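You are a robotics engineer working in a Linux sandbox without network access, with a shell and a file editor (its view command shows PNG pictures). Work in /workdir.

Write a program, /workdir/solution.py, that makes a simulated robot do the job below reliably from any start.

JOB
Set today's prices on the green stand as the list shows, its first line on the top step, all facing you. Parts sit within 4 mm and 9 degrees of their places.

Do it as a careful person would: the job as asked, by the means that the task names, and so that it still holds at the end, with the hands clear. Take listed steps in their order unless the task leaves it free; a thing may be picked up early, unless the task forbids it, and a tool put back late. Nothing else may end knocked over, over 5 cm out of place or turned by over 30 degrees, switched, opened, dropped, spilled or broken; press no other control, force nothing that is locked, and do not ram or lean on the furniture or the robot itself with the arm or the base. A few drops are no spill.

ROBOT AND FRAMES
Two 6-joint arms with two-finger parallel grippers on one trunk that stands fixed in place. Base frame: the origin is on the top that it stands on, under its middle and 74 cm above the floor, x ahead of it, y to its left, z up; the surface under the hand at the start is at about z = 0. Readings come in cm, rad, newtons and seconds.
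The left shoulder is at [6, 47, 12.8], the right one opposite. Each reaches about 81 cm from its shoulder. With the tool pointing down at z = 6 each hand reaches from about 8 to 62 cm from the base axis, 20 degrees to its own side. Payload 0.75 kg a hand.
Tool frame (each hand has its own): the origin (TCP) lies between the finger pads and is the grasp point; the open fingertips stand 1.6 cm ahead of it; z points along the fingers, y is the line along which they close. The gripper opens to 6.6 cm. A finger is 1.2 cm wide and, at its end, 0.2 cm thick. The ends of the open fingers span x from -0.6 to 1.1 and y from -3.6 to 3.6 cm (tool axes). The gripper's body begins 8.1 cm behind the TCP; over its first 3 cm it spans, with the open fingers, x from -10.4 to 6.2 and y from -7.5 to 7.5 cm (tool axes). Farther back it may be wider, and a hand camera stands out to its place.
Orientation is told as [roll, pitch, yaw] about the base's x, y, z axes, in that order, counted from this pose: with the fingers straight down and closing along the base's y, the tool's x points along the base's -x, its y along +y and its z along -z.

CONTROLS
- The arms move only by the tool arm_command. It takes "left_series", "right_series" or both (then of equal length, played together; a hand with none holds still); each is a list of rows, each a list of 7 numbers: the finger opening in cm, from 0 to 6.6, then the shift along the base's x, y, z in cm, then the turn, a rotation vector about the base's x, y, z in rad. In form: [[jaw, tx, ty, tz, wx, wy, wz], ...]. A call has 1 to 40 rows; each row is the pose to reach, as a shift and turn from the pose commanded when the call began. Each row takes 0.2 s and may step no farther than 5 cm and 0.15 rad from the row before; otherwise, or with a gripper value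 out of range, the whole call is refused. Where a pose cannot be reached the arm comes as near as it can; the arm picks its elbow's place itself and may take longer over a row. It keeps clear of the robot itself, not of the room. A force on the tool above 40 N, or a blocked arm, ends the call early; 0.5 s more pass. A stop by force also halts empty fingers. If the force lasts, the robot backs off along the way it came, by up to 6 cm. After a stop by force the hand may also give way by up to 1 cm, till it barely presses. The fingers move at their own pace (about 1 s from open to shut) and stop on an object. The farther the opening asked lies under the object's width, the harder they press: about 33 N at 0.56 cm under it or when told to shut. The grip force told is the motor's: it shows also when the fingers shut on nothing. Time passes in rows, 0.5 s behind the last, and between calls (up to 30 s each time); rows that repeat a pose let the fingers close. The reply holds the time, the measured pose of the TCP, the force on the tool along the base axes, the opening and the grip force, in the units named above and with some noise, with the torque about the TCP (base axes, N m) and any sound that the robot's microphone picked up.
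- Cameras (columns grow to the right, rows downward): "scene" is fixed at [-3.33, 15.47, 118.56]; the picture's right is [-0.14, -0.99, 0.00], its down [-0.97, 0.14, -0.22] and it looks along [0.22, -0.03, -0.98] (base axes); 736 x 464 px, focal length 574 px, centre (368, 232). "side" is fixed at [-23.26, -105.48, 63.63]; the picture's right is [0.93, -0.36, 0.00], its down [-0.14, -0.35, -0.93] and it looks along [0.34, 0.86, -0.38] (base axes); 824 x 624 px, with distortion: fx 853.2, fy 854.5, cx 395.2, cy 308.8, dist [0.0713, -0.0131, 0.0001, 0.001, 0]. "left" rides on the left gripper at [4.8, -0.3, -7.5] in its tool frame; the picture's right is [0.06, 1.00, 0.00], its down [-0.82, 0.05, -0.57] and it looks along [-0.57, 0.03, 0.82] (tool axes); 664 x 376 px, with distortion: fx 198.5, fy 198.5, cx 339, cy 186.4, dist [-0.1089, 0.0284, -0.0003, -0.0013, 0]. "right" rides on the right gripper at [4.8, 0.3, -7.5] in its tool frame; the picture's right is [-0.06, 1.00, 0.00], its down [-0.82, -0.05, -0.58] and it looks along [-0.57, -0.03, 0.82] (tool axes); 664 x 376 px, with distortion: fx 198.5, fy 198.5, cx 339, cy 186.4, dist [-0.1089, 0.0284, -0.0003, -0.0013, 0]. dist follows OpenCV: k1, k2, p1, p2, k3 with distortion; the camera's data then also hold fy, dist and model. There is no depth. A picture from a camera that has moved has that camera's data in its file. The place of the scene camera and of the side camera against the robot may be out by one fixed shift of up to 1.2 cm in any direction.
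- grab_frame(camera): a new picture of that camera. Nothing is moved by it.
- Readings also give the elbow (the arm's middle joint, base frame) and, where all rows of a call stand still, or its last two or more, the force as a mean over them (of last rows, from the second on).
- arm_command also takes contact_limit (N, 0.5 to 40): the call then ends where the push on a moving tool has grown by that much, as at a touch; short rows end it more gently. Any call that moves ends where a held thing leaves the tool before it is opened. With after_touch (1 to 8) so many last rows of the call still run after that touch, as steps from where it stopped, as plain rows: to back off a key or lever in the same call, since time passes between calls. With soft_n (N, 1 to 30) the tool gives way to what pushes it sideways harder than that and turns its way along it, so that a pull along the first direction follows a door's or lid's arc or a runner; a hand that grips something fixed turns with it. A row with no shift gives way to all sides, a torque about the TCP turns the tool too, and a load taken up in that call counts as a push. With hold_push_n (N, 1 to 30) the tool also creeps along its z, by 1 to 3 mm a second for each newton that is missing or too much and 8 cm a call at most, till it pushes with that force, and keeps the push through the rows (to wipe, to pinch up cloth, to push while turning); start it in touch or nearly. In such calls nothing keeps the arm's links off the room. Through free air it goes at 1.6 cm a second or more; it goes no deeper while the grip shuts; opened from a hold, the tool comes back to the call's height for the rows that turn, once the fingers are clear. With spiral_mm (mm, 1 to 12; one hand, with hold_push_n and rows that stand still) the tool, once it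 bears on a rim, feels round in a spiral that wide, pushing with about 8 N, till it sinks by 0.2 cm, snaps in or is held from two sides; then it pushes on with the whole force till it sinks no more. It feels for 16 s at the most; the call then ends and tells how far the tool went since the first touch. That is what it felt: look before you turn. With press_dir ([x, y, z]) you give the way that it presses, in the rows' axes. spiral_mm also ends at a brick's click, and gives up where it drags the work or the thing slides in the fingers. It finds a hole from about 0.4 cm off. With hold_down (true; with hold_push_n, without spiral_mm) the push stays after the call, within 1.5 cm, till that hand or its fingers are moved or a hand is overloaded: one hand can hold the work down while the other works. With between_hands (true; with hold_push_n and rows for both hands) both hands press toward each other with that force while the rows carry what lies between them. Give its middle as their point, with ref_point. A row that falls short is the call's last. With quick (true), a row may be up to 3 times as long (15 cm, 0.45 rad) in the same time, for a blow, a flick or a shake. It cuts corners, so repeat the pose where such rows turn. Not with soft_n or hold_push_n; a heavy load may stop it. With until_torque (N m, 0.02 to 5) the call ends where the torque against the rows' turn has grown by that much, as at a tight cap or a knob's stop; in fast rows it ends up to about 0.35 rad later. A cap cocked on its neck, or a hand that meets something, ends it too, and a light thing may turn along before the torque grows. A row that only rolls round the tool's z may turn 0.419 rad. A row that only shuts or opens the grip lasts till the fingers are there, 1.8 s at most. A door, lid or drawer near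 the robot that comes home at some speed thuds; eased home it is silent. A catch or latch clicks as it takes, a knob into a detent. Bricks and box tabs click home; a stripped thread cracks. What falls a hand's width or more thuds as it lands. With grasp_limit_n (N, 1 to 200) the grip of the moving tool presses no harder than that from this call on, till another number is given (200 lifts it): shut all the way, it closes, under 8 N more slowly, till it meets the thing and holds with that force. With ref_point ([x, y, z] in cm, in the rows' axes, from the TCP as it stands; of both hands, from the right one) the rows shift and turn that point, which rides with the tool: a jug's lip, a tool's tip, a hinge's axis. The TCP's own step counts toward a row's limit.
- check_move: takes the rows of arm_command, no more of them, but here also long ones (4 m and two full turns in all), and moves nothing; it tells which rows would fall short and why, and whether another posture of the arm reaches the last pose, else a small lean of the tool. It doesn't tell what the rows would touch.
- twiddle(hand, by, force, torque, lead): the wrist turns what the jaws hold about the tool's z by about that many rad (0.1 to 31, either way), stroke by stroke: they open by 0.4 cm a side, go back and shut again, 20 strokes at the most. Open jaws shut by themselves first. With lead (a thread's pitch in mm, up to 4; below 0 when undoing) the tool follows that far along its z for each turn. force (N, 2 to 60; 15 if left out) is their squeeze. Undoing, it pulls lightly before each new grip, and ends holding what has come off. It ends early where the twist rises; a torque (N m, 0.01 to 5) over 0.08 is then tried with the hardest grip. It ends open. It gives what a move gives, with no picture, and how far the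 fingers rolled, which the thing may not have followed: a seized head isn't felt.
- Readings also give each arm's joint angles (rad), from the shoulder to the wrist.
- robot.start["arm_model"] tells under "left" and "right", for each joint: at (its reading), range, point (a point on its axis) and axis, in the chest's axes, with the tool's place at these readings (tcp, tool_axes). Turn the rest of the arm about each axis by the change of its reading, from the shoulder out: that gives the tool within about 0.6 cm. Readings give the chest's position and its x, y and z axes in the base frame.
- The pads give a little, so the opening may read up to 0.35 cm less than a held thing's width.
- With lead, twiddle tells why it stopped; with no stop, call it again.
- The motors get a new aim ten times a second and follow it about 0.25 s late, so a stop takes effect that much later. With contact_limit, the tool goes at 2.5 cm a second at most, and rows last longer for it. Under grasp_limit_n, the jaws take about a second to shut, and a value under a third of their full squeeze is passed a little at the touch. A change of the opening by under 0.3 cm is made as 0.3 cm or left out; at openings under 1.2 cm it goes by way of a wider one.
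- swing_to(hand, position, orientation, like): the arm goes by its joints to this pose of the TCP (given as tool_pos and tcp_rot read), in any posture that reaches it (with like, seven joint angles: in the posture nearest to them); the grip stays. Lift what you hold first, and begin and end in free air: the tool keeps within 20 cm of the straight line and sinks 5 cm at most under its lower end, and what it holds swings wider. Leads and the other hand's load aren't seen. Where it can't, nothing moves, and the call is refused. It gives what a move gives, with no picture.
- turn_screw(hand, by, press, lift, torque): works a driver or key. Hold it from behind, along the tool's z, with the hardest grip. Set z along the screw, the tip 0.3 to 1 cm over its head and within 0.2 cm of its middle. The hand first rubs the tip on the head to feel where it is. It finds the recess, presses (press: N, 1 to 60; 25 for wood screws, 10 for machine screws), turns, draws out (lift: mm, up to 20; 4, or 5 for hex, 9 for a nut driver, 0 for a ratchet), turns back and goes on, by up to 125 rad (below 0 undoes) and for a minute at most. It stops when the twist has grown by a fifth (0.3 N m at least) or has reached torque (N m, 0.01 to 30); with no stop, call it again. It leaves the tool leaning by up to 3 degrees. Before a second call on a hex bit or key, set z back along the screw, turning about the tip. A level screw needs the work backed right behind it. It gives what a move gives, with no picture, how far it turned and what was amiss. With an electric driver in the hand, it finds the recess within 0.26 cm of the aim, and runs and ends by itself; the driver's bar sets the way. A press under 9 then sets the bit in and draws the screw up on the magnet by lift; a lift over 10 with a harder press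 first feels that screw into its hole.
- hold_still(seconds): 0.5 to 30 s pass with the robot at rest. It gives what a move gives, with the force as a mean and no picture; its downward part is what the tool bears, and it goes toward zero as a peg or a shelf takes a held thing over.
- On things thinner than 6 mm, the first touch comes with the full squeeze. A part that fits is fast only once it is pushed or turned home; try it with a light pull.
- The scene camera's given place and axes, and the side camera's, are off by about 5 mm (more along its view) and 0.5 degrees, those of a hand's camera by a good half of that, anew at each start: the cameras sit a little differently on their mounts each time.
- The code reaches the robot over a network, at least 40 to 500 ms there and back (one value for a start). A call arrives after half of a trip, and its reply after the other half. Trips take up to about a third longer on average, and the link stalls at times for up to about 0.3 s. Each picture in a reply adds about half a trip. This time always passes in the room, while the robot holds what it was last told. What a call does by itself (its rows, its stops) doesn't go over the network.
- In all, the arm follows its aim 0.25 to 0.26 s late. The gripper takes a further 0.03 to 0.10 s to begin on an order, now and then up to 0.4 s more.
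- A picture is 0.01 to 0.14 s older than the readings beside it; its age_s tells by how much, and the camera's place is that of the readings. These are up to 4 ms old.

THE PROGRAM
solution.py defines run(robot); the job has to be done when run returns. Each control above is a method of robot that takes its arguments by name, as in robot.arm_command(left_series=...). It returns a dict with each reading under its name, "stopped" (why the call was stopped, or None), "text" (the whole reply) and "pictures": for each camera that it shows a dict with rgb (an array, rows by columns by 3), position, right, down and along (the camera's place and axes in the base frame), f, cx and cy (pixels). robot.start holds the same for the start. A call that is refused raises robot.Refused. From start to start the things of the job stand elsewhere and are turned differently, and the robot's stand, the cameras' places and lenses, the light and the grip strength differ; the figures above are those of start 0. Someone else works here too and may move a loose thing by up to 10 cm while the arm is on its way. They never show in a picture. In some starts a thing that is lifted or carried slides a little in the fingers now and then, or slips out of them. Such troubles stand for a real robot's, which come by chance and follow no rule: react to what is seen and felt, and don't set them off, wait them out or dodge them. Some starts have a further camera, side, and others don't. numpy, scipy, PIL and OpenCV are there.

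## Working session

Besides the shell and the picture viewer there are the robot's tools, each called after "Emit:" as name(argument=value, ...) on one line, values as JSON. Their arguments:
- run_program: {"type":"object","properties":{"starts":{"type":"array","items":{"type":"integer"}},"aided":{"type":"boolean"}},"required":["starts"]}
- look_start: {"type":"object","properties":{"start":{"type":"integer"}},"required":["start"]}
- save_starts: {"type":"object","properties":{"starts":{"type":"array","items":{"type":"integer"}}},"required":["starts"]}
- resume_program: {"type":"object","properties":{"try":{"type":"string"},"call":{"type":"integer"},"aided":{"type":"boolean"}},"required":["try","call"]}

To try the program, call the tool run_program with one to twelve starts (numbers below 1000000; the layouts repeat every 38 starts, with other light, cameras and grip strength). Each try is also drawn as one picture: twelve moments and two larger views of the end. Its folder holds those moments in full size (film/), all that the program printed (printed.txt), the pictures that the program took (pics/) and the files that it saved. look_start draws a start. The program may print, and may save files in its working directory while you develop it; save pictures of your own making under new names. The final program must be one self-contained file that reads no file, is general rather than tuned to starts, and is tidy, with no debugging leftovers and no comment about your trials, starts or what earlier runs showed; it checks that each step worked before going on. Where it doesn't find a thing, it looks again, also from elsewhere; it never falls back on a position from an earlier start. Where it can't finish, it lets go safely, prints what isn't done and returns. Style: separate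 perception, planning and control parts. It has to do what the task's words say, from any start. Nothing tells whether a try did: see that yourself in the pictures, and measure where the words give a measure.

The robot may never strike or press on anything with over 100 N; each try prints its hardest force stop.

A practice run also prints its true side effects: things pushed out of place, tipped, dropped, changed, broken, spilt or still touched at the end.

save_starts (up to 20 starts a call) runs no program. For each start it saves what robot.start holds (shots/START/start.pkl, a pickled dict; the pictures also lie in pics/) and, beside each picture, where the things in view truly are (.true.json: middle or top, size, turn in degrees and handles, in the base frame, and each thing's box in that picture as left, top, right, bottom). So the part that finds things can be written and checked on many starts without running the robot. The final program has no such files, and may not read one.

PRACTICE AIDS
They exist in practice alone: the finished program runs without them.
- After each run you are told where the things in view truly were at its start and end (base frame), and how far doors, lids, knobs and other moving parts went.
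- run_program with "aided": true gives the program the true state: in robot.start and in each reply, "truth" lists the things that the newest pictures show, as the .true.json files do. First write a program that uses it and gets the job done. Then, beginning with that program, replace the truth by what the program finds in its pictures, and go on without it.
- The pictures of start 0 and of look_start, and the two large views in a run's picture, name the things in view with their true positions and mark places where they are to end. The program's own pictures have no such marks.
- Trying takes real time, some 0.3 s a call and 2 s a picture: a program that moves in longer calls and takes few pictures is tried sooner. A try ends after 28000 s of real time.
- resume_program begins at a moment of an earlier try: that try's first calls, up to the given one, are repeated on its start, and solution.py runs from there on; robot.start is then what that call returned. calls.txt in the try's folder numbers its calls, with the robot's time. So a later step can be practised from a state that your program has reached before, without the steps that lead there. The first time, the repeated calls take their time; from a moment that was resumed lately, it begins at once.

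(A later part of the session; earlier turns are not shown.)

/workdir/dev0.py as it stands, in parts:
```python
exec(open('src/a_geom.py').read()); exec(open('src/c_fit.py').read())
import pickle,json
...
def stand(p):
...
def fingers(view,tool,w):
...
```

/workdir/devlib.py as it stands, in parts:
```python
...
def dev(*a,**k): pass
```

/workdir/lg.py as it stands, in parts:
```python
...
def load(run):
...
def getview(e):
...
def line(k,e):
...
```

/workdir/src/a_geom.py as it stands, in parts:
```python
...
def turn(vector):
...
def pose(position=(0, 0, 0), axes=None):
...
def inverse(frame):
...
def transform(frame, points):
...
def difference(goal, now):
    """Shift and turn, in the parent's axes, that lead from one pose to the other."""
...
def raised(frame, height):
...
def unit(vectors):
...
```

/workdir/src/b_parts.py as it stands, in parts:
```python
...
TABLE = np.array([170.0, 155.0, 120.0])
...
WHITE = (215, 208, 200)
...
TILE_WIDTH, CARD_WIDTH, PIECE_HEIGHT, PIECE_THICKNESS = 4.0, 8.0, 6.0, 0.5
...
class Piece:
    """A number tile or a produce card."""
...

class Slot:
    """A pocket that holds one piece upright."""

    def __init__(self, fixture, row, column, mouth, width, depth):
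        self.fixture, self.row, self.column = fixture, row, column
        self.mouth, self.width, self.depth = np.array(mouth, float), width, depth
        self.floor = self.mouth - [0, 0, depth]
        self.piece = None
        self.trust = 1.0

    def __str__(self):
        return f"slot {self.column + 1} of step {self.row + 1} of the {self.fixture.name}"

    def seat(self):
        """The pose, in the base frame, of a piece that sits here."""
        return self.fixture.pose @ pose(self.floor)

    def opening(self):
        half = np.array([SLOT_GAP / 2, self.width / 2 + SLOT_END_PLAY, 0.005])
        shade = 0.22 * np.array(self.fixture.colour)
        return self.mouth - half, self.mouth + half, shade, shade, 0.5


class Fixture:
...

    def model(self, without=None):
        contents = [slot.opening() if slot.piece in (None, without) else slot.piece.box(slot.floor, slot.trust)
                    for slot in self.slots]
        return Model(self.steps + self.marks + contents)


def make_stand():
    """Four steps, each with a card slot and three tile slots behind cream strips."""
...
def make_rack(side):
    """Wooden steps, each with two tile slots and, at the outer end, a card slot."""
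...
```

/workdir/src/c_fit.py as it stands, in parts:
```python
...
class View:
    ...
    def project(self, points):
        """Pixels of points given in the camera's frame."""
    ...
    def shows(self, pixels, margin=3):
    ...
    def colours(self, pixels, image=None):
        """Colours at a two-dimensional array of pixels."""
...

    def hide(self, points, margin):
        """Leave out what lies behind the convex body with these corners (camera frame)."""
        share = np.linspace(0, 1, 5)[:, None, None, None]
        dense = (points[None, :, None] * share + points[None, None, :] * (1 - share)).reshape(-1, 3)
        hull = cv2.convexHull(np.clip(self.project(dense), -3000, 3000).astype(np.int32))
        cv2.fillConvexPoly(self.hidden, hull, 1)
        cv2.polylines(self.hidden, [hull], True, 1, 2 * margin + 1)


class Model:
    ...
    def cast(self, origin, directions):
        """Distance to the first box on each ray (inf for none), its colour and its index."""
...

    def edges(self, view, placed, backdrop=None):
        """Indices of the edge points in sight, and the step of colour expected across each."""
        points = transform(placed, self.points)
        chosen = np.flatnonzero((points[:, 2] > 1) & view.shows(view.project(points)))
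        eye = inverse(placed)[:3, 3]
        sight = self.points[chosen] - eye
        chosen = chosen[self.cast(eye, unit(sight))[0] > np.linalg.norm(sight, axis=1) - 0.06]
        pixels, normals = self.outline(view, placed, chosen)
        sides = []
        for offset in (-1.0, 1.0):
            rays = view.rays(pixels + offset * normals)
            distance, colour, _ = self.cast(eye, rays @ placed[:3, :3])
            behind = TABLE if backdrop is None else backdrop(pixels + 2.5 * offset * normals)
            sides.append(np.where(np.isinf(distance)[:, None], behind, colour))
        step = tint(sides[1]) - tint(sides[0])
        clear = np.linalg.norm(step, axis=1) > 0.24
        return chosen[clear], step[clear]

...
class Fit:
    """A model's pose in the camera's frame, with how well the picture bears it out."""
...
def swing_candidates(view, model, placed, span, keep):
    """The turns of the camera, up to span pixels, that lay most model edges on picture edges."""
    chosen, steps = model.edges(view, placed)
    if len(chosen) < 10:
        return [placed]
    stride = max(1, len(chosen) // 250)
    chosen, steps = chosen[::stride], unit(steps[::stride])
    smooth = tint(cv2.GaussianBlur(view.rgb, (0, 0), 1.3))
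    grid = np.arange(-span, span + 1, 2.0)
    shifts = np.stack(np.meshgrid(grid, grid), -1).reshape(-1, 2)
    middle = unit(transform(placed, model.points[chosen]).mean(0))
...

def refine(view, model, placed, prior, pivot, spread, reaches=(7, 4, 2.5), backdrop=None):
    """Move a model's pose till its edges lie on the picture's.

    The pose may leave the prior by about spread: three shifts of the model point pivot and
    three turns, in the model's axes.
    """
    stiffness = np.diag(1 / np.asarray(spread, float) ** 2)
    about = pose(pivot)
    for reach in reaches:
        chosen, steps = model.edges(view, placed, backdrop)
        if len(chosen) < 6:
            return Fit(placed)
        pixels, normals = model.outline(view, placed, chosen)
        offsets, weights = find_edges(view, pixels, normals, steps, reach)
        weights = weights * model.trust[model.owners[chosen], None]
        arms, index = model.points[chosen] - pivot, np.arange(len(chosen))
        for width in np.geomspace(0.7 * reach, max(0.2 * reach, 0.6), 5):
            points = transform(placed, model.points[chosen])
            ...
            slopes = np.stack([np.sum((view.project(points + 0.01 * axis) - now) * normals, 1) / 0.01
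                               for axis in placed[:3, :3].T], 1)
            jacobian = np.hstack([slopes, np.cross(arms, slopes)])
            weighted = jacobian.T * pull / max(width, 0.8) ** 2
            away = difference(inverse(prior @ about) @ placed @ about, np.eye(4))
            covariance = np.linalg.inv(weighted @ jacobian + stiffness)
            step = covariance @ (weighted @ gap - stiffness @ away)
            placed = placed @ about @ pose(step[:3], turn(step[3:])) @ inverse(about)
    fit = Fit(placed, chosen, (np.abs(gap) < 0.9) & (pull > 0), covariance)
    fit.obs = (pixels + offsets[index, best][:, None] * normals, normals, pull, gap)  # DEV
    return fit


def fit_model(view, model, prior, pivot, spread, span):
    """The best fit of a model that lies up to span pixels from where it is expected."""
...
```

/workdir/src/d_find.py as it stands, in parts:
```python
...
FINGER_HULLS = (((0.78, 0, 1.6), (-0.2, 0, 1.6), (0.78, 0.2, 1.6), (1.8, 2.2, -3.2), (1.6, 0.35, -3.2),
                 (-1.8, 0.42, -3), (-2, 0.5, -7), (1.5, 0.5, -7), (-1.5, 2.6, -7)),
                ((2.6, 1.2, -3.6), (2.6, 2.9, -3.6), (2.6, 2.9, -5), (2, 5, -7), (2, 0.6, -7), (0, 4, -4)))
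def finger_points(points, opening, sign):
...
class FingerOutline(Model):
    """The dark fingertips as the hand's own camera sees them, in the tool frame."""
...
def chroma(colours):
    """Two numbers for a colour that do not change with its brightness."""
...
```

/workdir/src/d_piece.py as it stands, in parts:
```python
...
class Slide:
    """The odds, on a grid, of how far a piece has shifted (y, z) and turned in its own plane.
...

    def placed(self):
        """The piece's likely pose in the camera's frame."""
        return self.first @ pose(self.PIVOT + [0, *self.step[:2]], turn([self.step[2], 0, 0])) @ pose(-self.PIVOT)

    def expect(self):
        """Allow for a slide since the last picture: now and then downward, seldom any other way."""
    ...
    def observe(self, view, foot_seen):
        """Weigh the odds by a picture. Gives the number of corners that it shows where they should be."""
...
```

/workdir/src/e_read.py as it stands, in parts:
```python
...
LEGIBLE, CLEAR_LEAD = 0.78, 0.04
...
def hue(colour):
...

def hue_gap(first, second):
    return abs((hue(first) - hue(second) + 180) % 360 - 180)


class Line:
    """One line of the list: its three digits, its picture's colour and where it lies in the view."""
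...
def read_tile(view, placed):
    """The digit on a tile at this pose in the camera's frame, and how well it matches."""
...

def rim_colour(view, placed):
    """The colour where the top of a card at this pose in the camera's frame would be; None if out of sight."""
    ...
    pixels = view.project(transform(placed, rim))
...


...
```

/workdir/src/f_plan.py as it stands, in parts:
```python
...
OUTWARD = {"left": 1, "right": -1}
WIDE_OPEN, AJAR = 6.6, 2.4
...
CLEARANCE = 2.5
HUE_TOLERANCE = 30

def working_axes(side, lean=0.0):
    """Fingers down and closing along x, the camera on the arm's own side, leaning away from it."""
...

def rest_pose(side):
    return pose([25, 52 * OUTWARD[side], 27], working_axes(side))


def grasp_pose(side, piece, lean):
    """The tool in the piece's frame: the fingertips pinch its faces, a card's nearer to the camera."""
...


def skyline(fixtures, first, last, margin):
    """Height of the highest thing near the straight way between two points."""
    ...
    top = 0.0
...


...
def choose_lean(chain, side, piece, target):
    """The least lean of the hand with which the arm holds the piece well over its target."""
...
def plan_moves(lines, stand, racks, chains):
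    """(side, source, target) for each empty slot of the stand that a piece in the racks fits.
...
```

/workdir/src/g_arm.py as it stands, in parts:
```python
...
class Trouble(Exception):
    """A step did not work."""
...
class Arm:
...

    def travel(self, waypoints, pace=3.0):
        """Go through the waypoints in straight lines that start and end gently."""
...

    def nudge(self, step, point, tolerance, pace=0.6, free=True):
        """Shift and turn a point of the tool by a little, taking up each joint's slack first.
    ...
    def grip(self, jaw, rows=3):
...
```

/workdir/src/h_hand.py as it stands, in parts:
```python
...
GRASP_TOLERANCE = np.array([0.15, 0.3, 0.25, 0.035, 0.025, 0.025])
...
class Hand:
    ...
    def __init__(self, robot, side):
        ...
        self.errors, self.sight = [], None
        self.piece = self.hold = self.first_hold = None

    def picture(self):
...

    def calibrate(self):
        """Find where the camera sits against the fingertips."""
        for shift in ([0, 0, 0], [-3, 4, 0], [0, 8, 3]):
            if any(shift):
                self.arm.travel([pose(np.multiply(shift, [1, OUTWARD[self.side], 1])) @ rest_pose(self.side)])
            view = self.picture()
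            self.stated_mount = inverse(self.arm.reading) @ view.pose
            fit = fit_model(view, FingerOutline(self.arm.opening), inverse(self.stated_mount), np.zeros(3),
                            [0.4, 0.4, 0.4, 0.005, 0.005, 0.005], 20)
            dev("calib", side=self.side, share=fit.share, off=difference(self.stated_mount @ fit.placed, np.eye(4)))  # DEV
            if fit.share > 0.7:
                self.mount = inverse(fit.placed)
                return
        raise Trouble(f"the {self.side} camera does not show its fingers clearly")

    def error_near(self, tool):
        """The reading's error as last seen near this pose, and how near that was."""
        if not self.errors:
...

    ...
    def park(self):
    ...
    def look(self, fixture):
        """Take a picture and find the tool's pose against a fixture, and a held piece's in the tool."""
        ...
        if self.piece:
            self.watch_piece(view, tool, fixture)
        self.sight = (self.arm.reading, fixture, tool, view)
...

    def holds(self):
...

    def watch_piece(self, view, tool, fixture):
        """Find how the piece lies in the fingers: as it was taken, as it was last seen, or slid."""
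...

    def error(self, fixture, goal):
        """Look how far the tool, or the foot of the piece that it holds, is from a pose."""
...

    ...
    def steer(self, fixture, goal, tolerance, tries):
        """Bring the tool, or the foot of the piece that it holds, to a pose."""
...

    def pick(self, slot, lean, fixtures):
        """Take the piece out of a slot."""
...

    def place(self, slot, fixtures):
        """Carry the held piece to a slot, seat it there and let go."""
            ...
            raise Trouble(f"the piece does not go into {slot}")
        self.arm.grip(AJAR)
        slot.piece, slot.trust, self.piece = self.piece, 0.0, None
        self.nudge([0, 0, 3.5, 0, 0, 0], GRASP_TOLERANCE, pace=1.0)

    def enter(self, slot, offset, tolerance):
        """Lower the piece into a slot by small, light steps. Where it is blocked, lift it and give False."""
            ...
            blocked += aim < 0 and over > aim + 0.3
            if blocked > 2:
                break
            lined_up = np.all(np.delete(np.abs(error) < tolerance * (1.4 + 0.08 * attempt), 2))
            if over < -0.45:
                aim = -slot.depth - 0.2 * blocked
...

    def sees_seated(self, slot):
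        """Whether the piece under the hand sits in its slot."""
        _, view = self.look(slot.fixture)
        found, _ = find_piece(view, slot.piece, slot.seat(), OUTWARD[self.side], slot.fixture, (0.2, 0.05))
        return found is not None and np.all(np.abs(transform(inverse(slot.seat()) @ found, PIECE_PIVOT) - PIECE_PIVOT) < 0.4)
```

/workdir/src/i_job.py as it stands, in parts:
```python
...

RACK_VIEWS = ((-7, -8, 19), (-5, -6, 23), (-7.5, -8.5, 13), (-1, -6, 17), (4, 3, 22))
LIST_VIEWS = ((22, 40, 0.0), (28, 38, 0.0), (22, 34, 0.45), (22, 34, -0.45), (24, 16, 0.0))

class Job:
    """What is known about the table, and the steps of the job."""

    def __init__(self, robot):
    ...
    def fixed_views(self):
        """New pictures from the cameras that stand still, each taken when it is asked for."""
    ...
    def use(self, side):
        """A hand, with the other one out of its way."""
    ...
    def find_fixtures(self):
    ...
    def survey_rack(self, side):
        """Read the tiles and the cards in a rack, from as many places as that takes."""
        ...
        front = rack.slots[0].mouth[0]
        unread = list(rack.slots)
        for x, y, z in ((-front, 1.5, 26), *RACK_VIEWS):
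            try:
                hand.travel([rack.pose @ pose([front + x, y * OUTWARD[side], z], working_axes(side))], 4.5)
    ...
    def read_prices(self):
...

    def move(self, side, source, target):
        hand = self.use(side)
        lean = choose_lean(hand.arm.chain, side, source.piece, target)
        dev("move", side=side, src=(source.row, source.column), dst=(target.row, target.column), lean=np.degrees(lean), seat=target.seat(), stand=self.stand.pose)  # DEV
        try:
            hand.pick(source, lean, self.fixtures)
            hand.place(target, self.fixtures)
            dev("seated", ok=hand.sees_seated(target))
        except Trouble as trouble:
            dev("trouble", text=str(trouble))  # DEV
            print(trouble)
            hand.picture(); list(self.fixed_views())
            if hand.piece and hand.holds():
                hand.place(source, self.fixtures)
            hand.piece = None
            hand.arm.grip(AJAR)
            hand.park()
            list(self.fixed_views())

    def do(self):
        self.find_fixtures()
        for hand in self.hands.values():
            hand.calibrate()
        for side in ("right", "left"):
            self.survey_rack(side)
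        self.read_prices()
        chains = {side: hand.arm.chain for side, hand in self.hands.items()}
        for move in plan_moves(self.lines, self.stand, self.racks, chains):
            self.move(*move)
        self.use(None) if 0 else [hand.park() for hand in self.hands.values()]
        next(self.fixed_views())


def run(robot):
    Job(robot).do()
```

```bash
cd /workdir && cat > ed.py <<'E'
def sub(path, old, new, count=1):
    s=open('/workdir/src/'+path).read()
    assert s.count(old)>=1, ('missing', path, old[:60])
    assert count==0 or s.count(old)==count, ('count', s.count(old), path, old[:60])
    open('/workdir/src/'+path,'w').write(s.replace(old,new))
def between(path, first, last, new):
    s=open('/workdir/src/'+path).read();a=s.index(first);b=len(s) if last is None else s.index(last,a)
    open('/workdir/src/'+path,'w').write(s[:a]+new+s[b:])
E
cp -r src src_bak1
python - <<'E'
from ed import *
sub('c_fit.py','def edges(self, view, placed, backdrop=None):','def edges(self, view, placed):')
sub('c_fit.py','''            behind = TABLE if backdrop is None else backdrop(pixels + 2.5 * offset * normals)
            sides.append(np.where(np.isinf(distance)[:, None], behind, colour))''','''            sides.append(np.where(np.isinf(distance)[:, None], TABLE, colour))''')
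sub('c_fit.py',', reaches=(7, 4, 2.5), backdrop=None):',', reaches=(7, 4, 2.5)):')
sub('c_fit.py','model.edges(view, placed, backdrop)','model.edges(view, placed)')
sub('c_fit.py','''    fit = Fit(placed, chosen, (np.abs(gap) < 0.9) & (pull > 0), covariance)
    fit.obs = (pixels + offsets[index, best][:, None] * normals, normals, pull, gap)  # DEV
    return fit
''','''    return Fit(placed, chosen, (np.abs(gap) < 0.9) & (pull > 0), covariance)
''')
sub('d_find.py','def edges(self, view, placed, backdrop=None):','def edges(self, view, placed):')
sub('b_parts.py','''    def model(self, without=None):
        contents = [slot.opening() if slot.piece in (None, without) else slot.piece.box(slot.floor, slot.trust)
                    for slot in self.slots]''','''    def model(self):
        contents = [slot.piece.box(slot.floor, slot.trust) if slot.piece else slot.opening() for slot in self.slots]''')

# cards
sub('e_read.py','''def hue_gap(first, second):
    return abs((hue(first) - hue(second) + 180) % 360 - 180)
''','''def hue_gap(first, second):
    """How far apart two colours are on a wheel with one step each to red, orange, yellow, green and violet."""
    first, second = np.interp([hue(first), hue(second)], [0, 24, 50, 100, 290, 360], range(6))
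    return abs((first - second + 2.5) % 5 - 2.5)
''')
between('e_read.py','def rim_colour',None,'''def colour_at(view, placed, points):
    """The median colour at points of a frame with this pose in the camera's; None if they are out of sight."""
    pixels = view.project(transform(placed, points))
    pixels = pixels[view.shows(pixels)]
    return np.median(view.colours(pixels[None])[0], axis=0) if len(pixels) >= 8 else None


def bare_colour(view, fixture):
    """The colour that the tops of a fixture's steps have in a view."""
    placed = inverse(view.pose) @ fixture.pose
    spots = np.array([slot.mouth + [x, y, 0] for slot in fixture.slots for x in (-1.1, 1.1) for y in (-1.5, 0, 1.5)])
    eye = inverse(placed)[:3, 3]
    in_sight = fixture.model().cast(eye, unit(spots - eye))[0] > np.linalg.norm(spots - eye, axis=1) - 0.1
    return colour_at(view, placed, spots[in_sight])


def read_slot(view, slot):
    """Note what a view shows in a rack's slot. True once that is known."""
    placed, piece = inverse(view.pose) @ slot.seat(), slot.piece
    if slot.width == TILE_WIDTH:
        digit, legibility = read_tile(view, placed)
        if legibility > piece.legibility:
            piece.digit, piece.legibility = digit, legibility
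        return piece.legibility > LEGIBLE + 0.08
    rim = np.linspace([0, -0.4 * CARD_WIDTH, PIECE_HEIGHT], [0, 0.4 * CARD_WIDTH, PIECE_HEIGHT], 20)
    colour, wood = colour_at(view, placed, rim), bare_colour(view, slot.fixture)
    if colour is None or wood is None:
        return False
    unlike_rack = np.linalg.norm(chroma(colour) - np.linspace(chroma(WHITE), chroma(wood), 10), axis=1).min()
    dev("rim", colour=colour, apart=float(unlike_rack))  # DEV
    slot.piece, slot.trust = Piece(CARD_WIDTH, colour) if unlike_rack > 0.22 else None, 1.0
    return True
''')
sub('f_plan.py','HUE_TOLERANCE = 30','HUE_TOLERANCE = 0.55')
sub('f_plan.py','''def rest_pose(side):
    return pose([25, 52 * OUTWARD[side], 27], working_axes(side))''','''def rest_pose(side, lean=0.0):
    return pose([25, 52 * OUTWARD[side], 27], working_axes(side, lean))''')
between('f_plan.py','def grasp_pose','def skyline','''def grasp_pose(side, piece, lean, inward=0.0):
    """The tool in the piece's frame: the fingertips pinch its faces, a card's nearer to the camera."""
    axes = working_axes(side, lean)
    along = OUTWARD[side] * (0.3 * (piece.width - TILE_WIDTH) - inward)
    return pose([0, along, PIECE_HEIGHT - 1.9 + 0.5 * lean] - axes @ [0.3, 0, 1.2], axes)


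''')
sub('g_arm.py','''    def travel(self, waypoints, pace=3.0):''','''    def reaches(self, step):
        """Whether the arm could make this shift and turn."""
        reply = self.robot.check_move(**{self.side + "_series": [[float(self.jaw), *map(float, step)]]})
        return "short by" not in reply["text"]

    def travel(self, waypoints, pace=3.0):''')

open('src/d_piece.py','a').write('''

def pinched(hold):
    """A piece's pose in the tool once the pads have centred it and pressed it flat between them."""
    normal = [0, np.sign(hold[1, 0]), 0]
    axes = turn(np.cross(hold[:3, 0], normal)) @ hold[:3, :3]
    return pose(transform(hold, Slide.PIVOT) * [1, 0, 1], axes) @ pose(-Slide.PIVOT)


def foot_in_sight(view, slide, fixture):
    """Whether the foot of a piece's near end shows, with no other piece behind it to blend with."""
    to_fixture = inverse(fixture.pose) @ view.pose
    eye, model = to_fixture[:3, 3], fixture.model()
    sight = transform(to_fixture @ slide.placed(), slide.corners[0] + [[0, 0, 0], [0, 0.5 * slide.near, 0]]) - eye
    distance, _, box = model.cast(eye, unit(sight))
    on_piece = np.isfinite(distance) & np.isclose((model.high - model.low)[box, 0], PIECE_THICKNESS)
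    beyond_end = slide.near * (inverse(slide.placed())[1, 3] - slide.corners[0, 1]) > 1
    return beyond_end and distance[0] > np.linalg.norm(sight[0]) and not on_piece.any()


def stands_in(view, slot, near):
    """Whether a view from over a slot shows the top corners of its piece where they are when it is seated."""
    for lean in (0.0, -0.06, 0.06):
        slide = Slide(slot.piece, inverse(view.pose) @ slot.seat() @ pose(axes=turn([0, lean, 0])), near)
        slide.expect()
        if slide.observe(view, False) and np.all(np.abs(slide.step[:2]) < 0.35):
            return True
    return False
''')

between('h_hand.py','    def calibrate','    def error_near','''    def calibrate(self):
        """Find where the camera sits against the fingertips, which alone stay dark as the hand leans."""
        brightest = 0
        for lean, enough in ((-0.4, 0.95), (0.0, 0.9), (0.3, 0.7)):
            self.arm.travel([rest_pose(self.side, lean)])
            view = self.picture()
            view.rgb = brightest = np.maximum(view.rgb, brightest)
            self.stated_mount = inverse(self.arm.reading) @ view.pose
            fit = fit_model(view, FingerOutline(self.arm.opening), inverse(self.stated_mount), np.zeros(3),
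                            [0.4, 0.4, 0.4, 0.005, 0.005, 0.005], 20)
            dev("calib", side=self.side, share=fit.share, off=difference(self.stated_mount @ fit.placed, np.eye(4)))  # DEV
            if fit.share > enough:
                self.mount = inverse(fit.placed)
                return
        raise Trouble(f"the {self.side} camera does not show its fingers clearly")

''')
sub('h_hand.py','self.piece = self.hold = self.first_hold = None','self.piece = self.hold = self.slide = None')
sub('h_hand.py','self.watch_piece(view, tool, fixture)','self.watch_piece(view, fixture)')
between('h_hand.py','    def watch_piece','    def error(self','''    def watch_piece(self, view, fixture):
        """Follow the held piece as it slides in the fingers."""
        if not self.holds():
            raise Trouble(f"the piece has left the {self.side} hand")
        self.slide.expect()
        foot = foot_in_sight(view, self.slide, fixture)  # DEV
        corners = self.slide.observe(view, foot_in_sight(view, self.slide, fixture))
        self.hold = self.mount @ self.slide.placed()
        dev("held", corners=corners, foot=foot, step=self.slide.step.copy(), at=view.pose @ self.slide.placed())  # DEV

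''')
between('h_hand.py','    def pick','    def place','''    def reaches(self, goal):
        """Whether the tool can get to a pose and a little farther toward the arm's own base."""
        spare = 0.5 * unit((self.arm.chain.shoulder - goal[:3, 3]) * [1, 1, 0])
        return self.arm.reaches(difference(pose(spare) @ goal, self.tool()))

    def pick(self, slot, lean, fixtures):
        """Take the piece out of a slot."""
        grasps = [slot.seat() @ grasp_pose(self.side, slot.piece, lean, inward) for inward in (0, 0.5, 1.0, 1.4)]
        self.arm.jaw = AJAR
        here = self.tool()
        height = skyline(fixtures, here[:3, 3], grasps[0][:3, 3], 6.0) + 2 + CLEARANCE
        self.travel([raised(here, max(height - here[2, 3], 0)), raised(grasps[0], height - grasps[0][2, 3])], 4.5)
        self.look(slot.fixture)
        grasp = next(filter(self.reaches, grasps[:-1]), grasps[-1])
        dev("grasp", inward=float(np.linalg.norm(grasp[:3, 3] - grasps[0][:3, 3])))  # DEV
        self.steer(slot.fixture, raised(grasp, 3.4), 2 * GRASP_TOLERANCE, 6)
        self.steer(slot.fixture, grasp, GRASP_TOLERANCE, 7)
        self.arm.grip(0.0, 4)
        dev("gripped", opening=self.arm.opening)  # DEV
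        if not self.holds():
            raise Trouble(f"the fingers did not close on the piece in {slot}")
        tool, view = self.look(slot.fixture)
        self.piece, slot.piece = slot.piece, None
        self.hold = pinched(inverse(tool) @ slot.seat())
        self.slide = Slide(self.piece, inverse(self.mount) @ self.hold, OUTWARD[self.side])
        self.slide.observe(view, False)
        self.nudge([0, 0, slot.depth + 1, 0, 0, 0], GRASP_TOLERANCE)

''')
between('h_hand.py','    def sees_seated',None,'''    def sees_seated(self, slot):
        """Whether the piece under the hand sits in its slot."""
        return stands_in(self.look(slot.fixture)[1], slot, OUTWARD[self.side])
''')
sub('h_hand.py','''            if blocked > 2:
                break''','''            if blocked > 2:
                if over < -0.8:
                    return True
                break''')
sub('i_job.py','RACK_VIEWS = ((-7, -8, 19), (-5, -6, 23), (-7.5, -8.5, 13), (-1, -6, 17), (4, 3, 22))','RACK_VIEWS = ((-7, -5.5, 19), (-7, -3, 19), (-7.5, -8, 16), (-5, -5, 23), (-1, -5, 17), (4, 3, 22))')
sub('i_job.py','''        unread = list(rack.slots)
''','''        unread = list(rack.slots)
        hand.arm.jaw = AJAR
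''')
E
sh mkdev.sh; python -c "import solution"
cat > t27.py <<'E'
"""offline: card presence and seated check"""
from lg import *
import builtins
def hidef(v,e):
    v.hidden[:]=0
    for sign,hull in itertools.product((-1,1),FINGER_HULLS): v.hide(transform(inverse(e['mount']),finger_points(hull,max(e['opening'],.5),sign)),2)
for r in sys.argv[1:]:
 for d in sorted(glob.glob(f'/workdir/runs/{r}*')):
  L=load(os.path.basename(d));out=[]
  for i,(k,e) in enumerate(L):
    if k=='look': lk=e
    if k=='rim' and L[i-1][0]=='look':
        rack=make_rack(lk['side']);rack.pose=np.eye(4);v=getview(lk);v.pose=inverse(lk['fit']['placed']);hidef(v,lk)
        for s in rack.slots: s.piece=Piece(s.width)
        import devlib;devlib.dev=lambda k,**a: out.append(round(a['apart'],2))
        for s in rack.slots[2::3]: read_slot(v,s)
    if k=='move': mv=e
    if k=='seated':
        st=make_stand();st.pose=np.eye(4);v=getview(lk);v.pose=inverse(lk['fit']['placed']);hidef(v,lk)
        s=st.slots[4*mv['dst'][0]+mv['dst'][1]];s.piece=Piece(s.width);o=OUTWARD[mv['side']]
        res=[]
        for lean in (0,-.06,.06):
            S=Slide(s.piece,inverse(v.pose)@s.seat()@pose(axes=turn([0,lean,0])),o);S.expect();c=S.observe(v,False);res.append(str(c) if abs(S.step[:2]).max()<.35 else 'x')
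        out.append(f"{i}:{'' if e['ok'] else '!'}{''.join(res)}")
  print(os.path.basename(d),*out)
E
python t27.py 007
```

```text
007_start1 0.07 1.06 0.96 0.97 0.08 0.48 1.1 306:220 391:111 504:212 622:222 713:221 804:201 888:222 1055:221 1422:!012 1505:210 1606:211 1703:202 1811:212 1905:212
007_start20 0.06 1.06 0.88 1.11 0.08 0.5 0.98 152:211 246:102 336:221 422:211 507:202 605:211 698:212 809:222 893:202 997:111 1082:222 1165:212 1263:222 1360:212 1477:221
007_start24 0.05 0.98 0.85 0.7 0.05 0.28 1.05 146:211 250:212 342:012 443:202 532:212 636:222 745:222 849:221 954:201 1045:212 1136:222 1219:221 1300:212 1392:212 1470:221 1566:212
007_start31 0.06 0.87 0.82 0.9 0.08 0.43 1.14 134:212 231:212 327:221 416:211 690:012 794:211 877:222 2061:221 2210:210 2287:210 2376:121 2490:212 2596:211 2679:210 2768:212
```

```bash
cd /workdir && python - <<'E'
from ed import *
sub('e_read.py','unlike_rack > 0.22','unlike_rack > 0.17')
# colour_at moves to the View, the seated check also looks at the rim's colour
between('e_read.py','def colour_at','def bare_colour','')
sub('c_fit.py','''    def hide(self, points, margin):''','''    def median_colour(self, points):
        """The colour at points given in the camera's frame; None if too few are in sight."""
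        pixels = self.project(points)
        pixels = pixels[self.shows(pixels)]
        return np.median(self.colours(pixels[None])[0], axis=0) if len(pixels) >= 8 else None

    def hide(self, points, margin):''')
sub('e_read.py','return colour_at(view, placed, spots[in_sight])','return view.median_colour(transform(placed, spots[in_sight]))')
sub('e_read.py','''    rim = np.linspace([0, -0.4 * CARD_WIDTH, PIECE_HEIGHT], [0, 0.4 * CARD_WIDTH, PIECE_HEIGHT], 20)
    colour, wood = colour_at(view, placed, rim), bare_colour(view, slot.fixture)''','''    colour, wood = view.median_colour(transform(placed, piece.top())), bare_colour(view, slot.fixture)''')
sub('b_parts.py','''

class Slot:''','''
    def top(self):
        return np.linspace([0, -0.4 * self.width, PIECE_HEIGHT], [0, 0.4 * self.width, PIECE_HEIGHT], 20)


class Slot:''')
between('d_piece.py','def stands_in',None,'''def stands_in(view, slot, near):
    """Whether a view from over a slot shows the top of its piece where that is when the piece is seated."""
    for lean in (0.0, -0.035, 0.035, -0.07, 0.07):
        placed = inverse(view.pose) @ slot.seat() @ pose(axes=turn([0, lean, 0]))
        colour = view.median_colour(transform(placed, slot.piece.top()))
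        if colour is None or np.linalg.norm(chroma(colour) - chroma(slot.piece.colour)) > 0.4:
            continue
        slide = Slide(slot.piece, placed, near)
        slide.expect()
        if slide.observe(view, False) and np.all(np.abs(slide.step[:2]) < 0.35):
            return True
    return False
''')
between('h_hand.py','''        self.arm.grip(AJAR)
        slot.piece''','    def enter','''        slot.piece, slot.trust = self.piece, 0.0
        self.let_go()

    def let_go(self):
        """Open the fingers and lift them clear."""
        self.arm.grip(AJAR)
        self.piece = None
        self.nudge([0, 0, 3.5, 0, 0, 0], GRASP_TOLERANCE, pace=1.0)

''')
between('i_job.py','    def move(self',None,'''    def move(self, side, source, target):
        """Bring a piece from its rack into its slot of the stand."""
        hand = self.use(side)
        lean = choose_lean(hand.arm.chain, side, source.piece, target)
        dev("move", side=side, src=(source.row, source.column), dst=(target.row, target.column), lean=np.degrees(lean), seat=target.seat(), stand=self.stand.pose)  # DEV
        hand.pick(source, lean, self.fixtures)
        hand.place(target, self.fixtures)
        dev("seated", ok=hand.sees_seated(target))

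    def free_hand(self, side):
        """Put what a hand still holds back into its rack."""
        hand = self.hands[side]
        hand.picture(); list(self.fixed_views())  # DEV
        for slot in self.racks[side].slots:
            if hand.piece and hand.holds() and slot.piece is None and slot.width == hand.piece.width:
                try:
                    hand.place(slot, self.fixtures)
                    return
                except Trouble as trouble:
                    print(trouble)
        hand.let_go()
        hand.picture(); hand.park(); list(self.fixed_views())  # DEV

    def fill_stand(self):
        chains = {side: hand.arm.chain for side, hand in self.hands.items()}
        failed = []
        while True:
            moves = [move for move in plan_moves(self.lines, self.stand, self.racks, chains) if failed.count(move[2]) < TRIES]
            if not moves:
                return
            side, source, target = moves[0]
            try:
                self.move(side, source, target)
            except Trouble as trouble:
                dev("trouble", text=str(trouble))  # DEV
                print(trouble)
                failed.append(target)
                self.free_hand(side)

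    def do(self):
        self.find_fixtures()
        for hand in self.hands.values():
            hand.calibrate()
        for side in ("right", "left"):
            self.survey_rack(side)
        self.read_prices()
        self.fill_stand()
        for hand in self.hands.values():
            hand.park()
        next(self.fixed_views())


def run(robot):
    Job(robot).do()
''')
sub('i_job.py','''

class Job:''','''TRIES = 3


class Job:''')
E
sed -n 1,14p src/i_job.py; sh mkdev.sh; python -c "import solution"
cat > rep.py <<'E'
"""summary of a run"""
from lg import *
for r in sys.argv[1:]:
  for d in sorted(glob.glob(f'/workdir/runs/{r}*')):
    if not os.path.exists(d+'/log.pkl'): print(d,'no log');continue
    L=load(os.path.basename(d));out=[];sh=[e['fit']['share'] for k,e in L if k=='look']
    print('==',os.path.basename(d),'t',[e['reply']['time_s'] for k,e in L if k=='arm_command'][-1],'calib',[round(e['share'],2) for k,e in L if k=='calib'],'racks',sum(k=='rack' for k,e in L),'lists',sum(k=='list' for k,e in L),'share min %.2f'%min(sh+[1]))
    for i,(k,e) in enumerate(L):
        if k=='move': out.append([f"{i}:{e['side'][0]}{e['dst'][0]}{e['dst'][1]}",0,'',''])
        if k=='look' and out: out[-1][1]+=1
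        if k=='held' and out: out[-1][3]='(%.1f %.1f %.0f)'%(*e['step'][:2],np.degrees(e['step'][2])) if np.any(abs(e['step'])>[.2,.25,.04]) else ''
        if k=='grasp' and e['inward']: out[-1][2]+='in%.1f'%e['inward']
        if k=='seated' and not e['ok']: out[-1][2]+='UNSEATED'
        if k=='trouble' or k=='arm_command' and line(k,e): print(i,k,line(k,e))
    print(len(out),'moves, looks %.1f'%np.mean([o[1] for o in out] or [0]),' '.join('%s/%d%s%s'%tuple(o) for o in out if o[1]>21 or o[2] or o[3]))
E
```

```text
# =============================================================================
# The job
# =============================================================================

RACK_VIEWS = ((-7, -5.5, 19), (-7, -3, 19), (-7.5, -8, 16), (-5, -5, 23), (-1, -5, 17), (4, 3, 22))
LIST_VIEWS = ((22, 40, 0.0), (28, 38, 0.0), (22, 34, 0.45), (22, 34, -0.45), (24, 16, 0.0))
TRIES = 3


class Job:
    """What is known about the table, and the steps of the job."""
```

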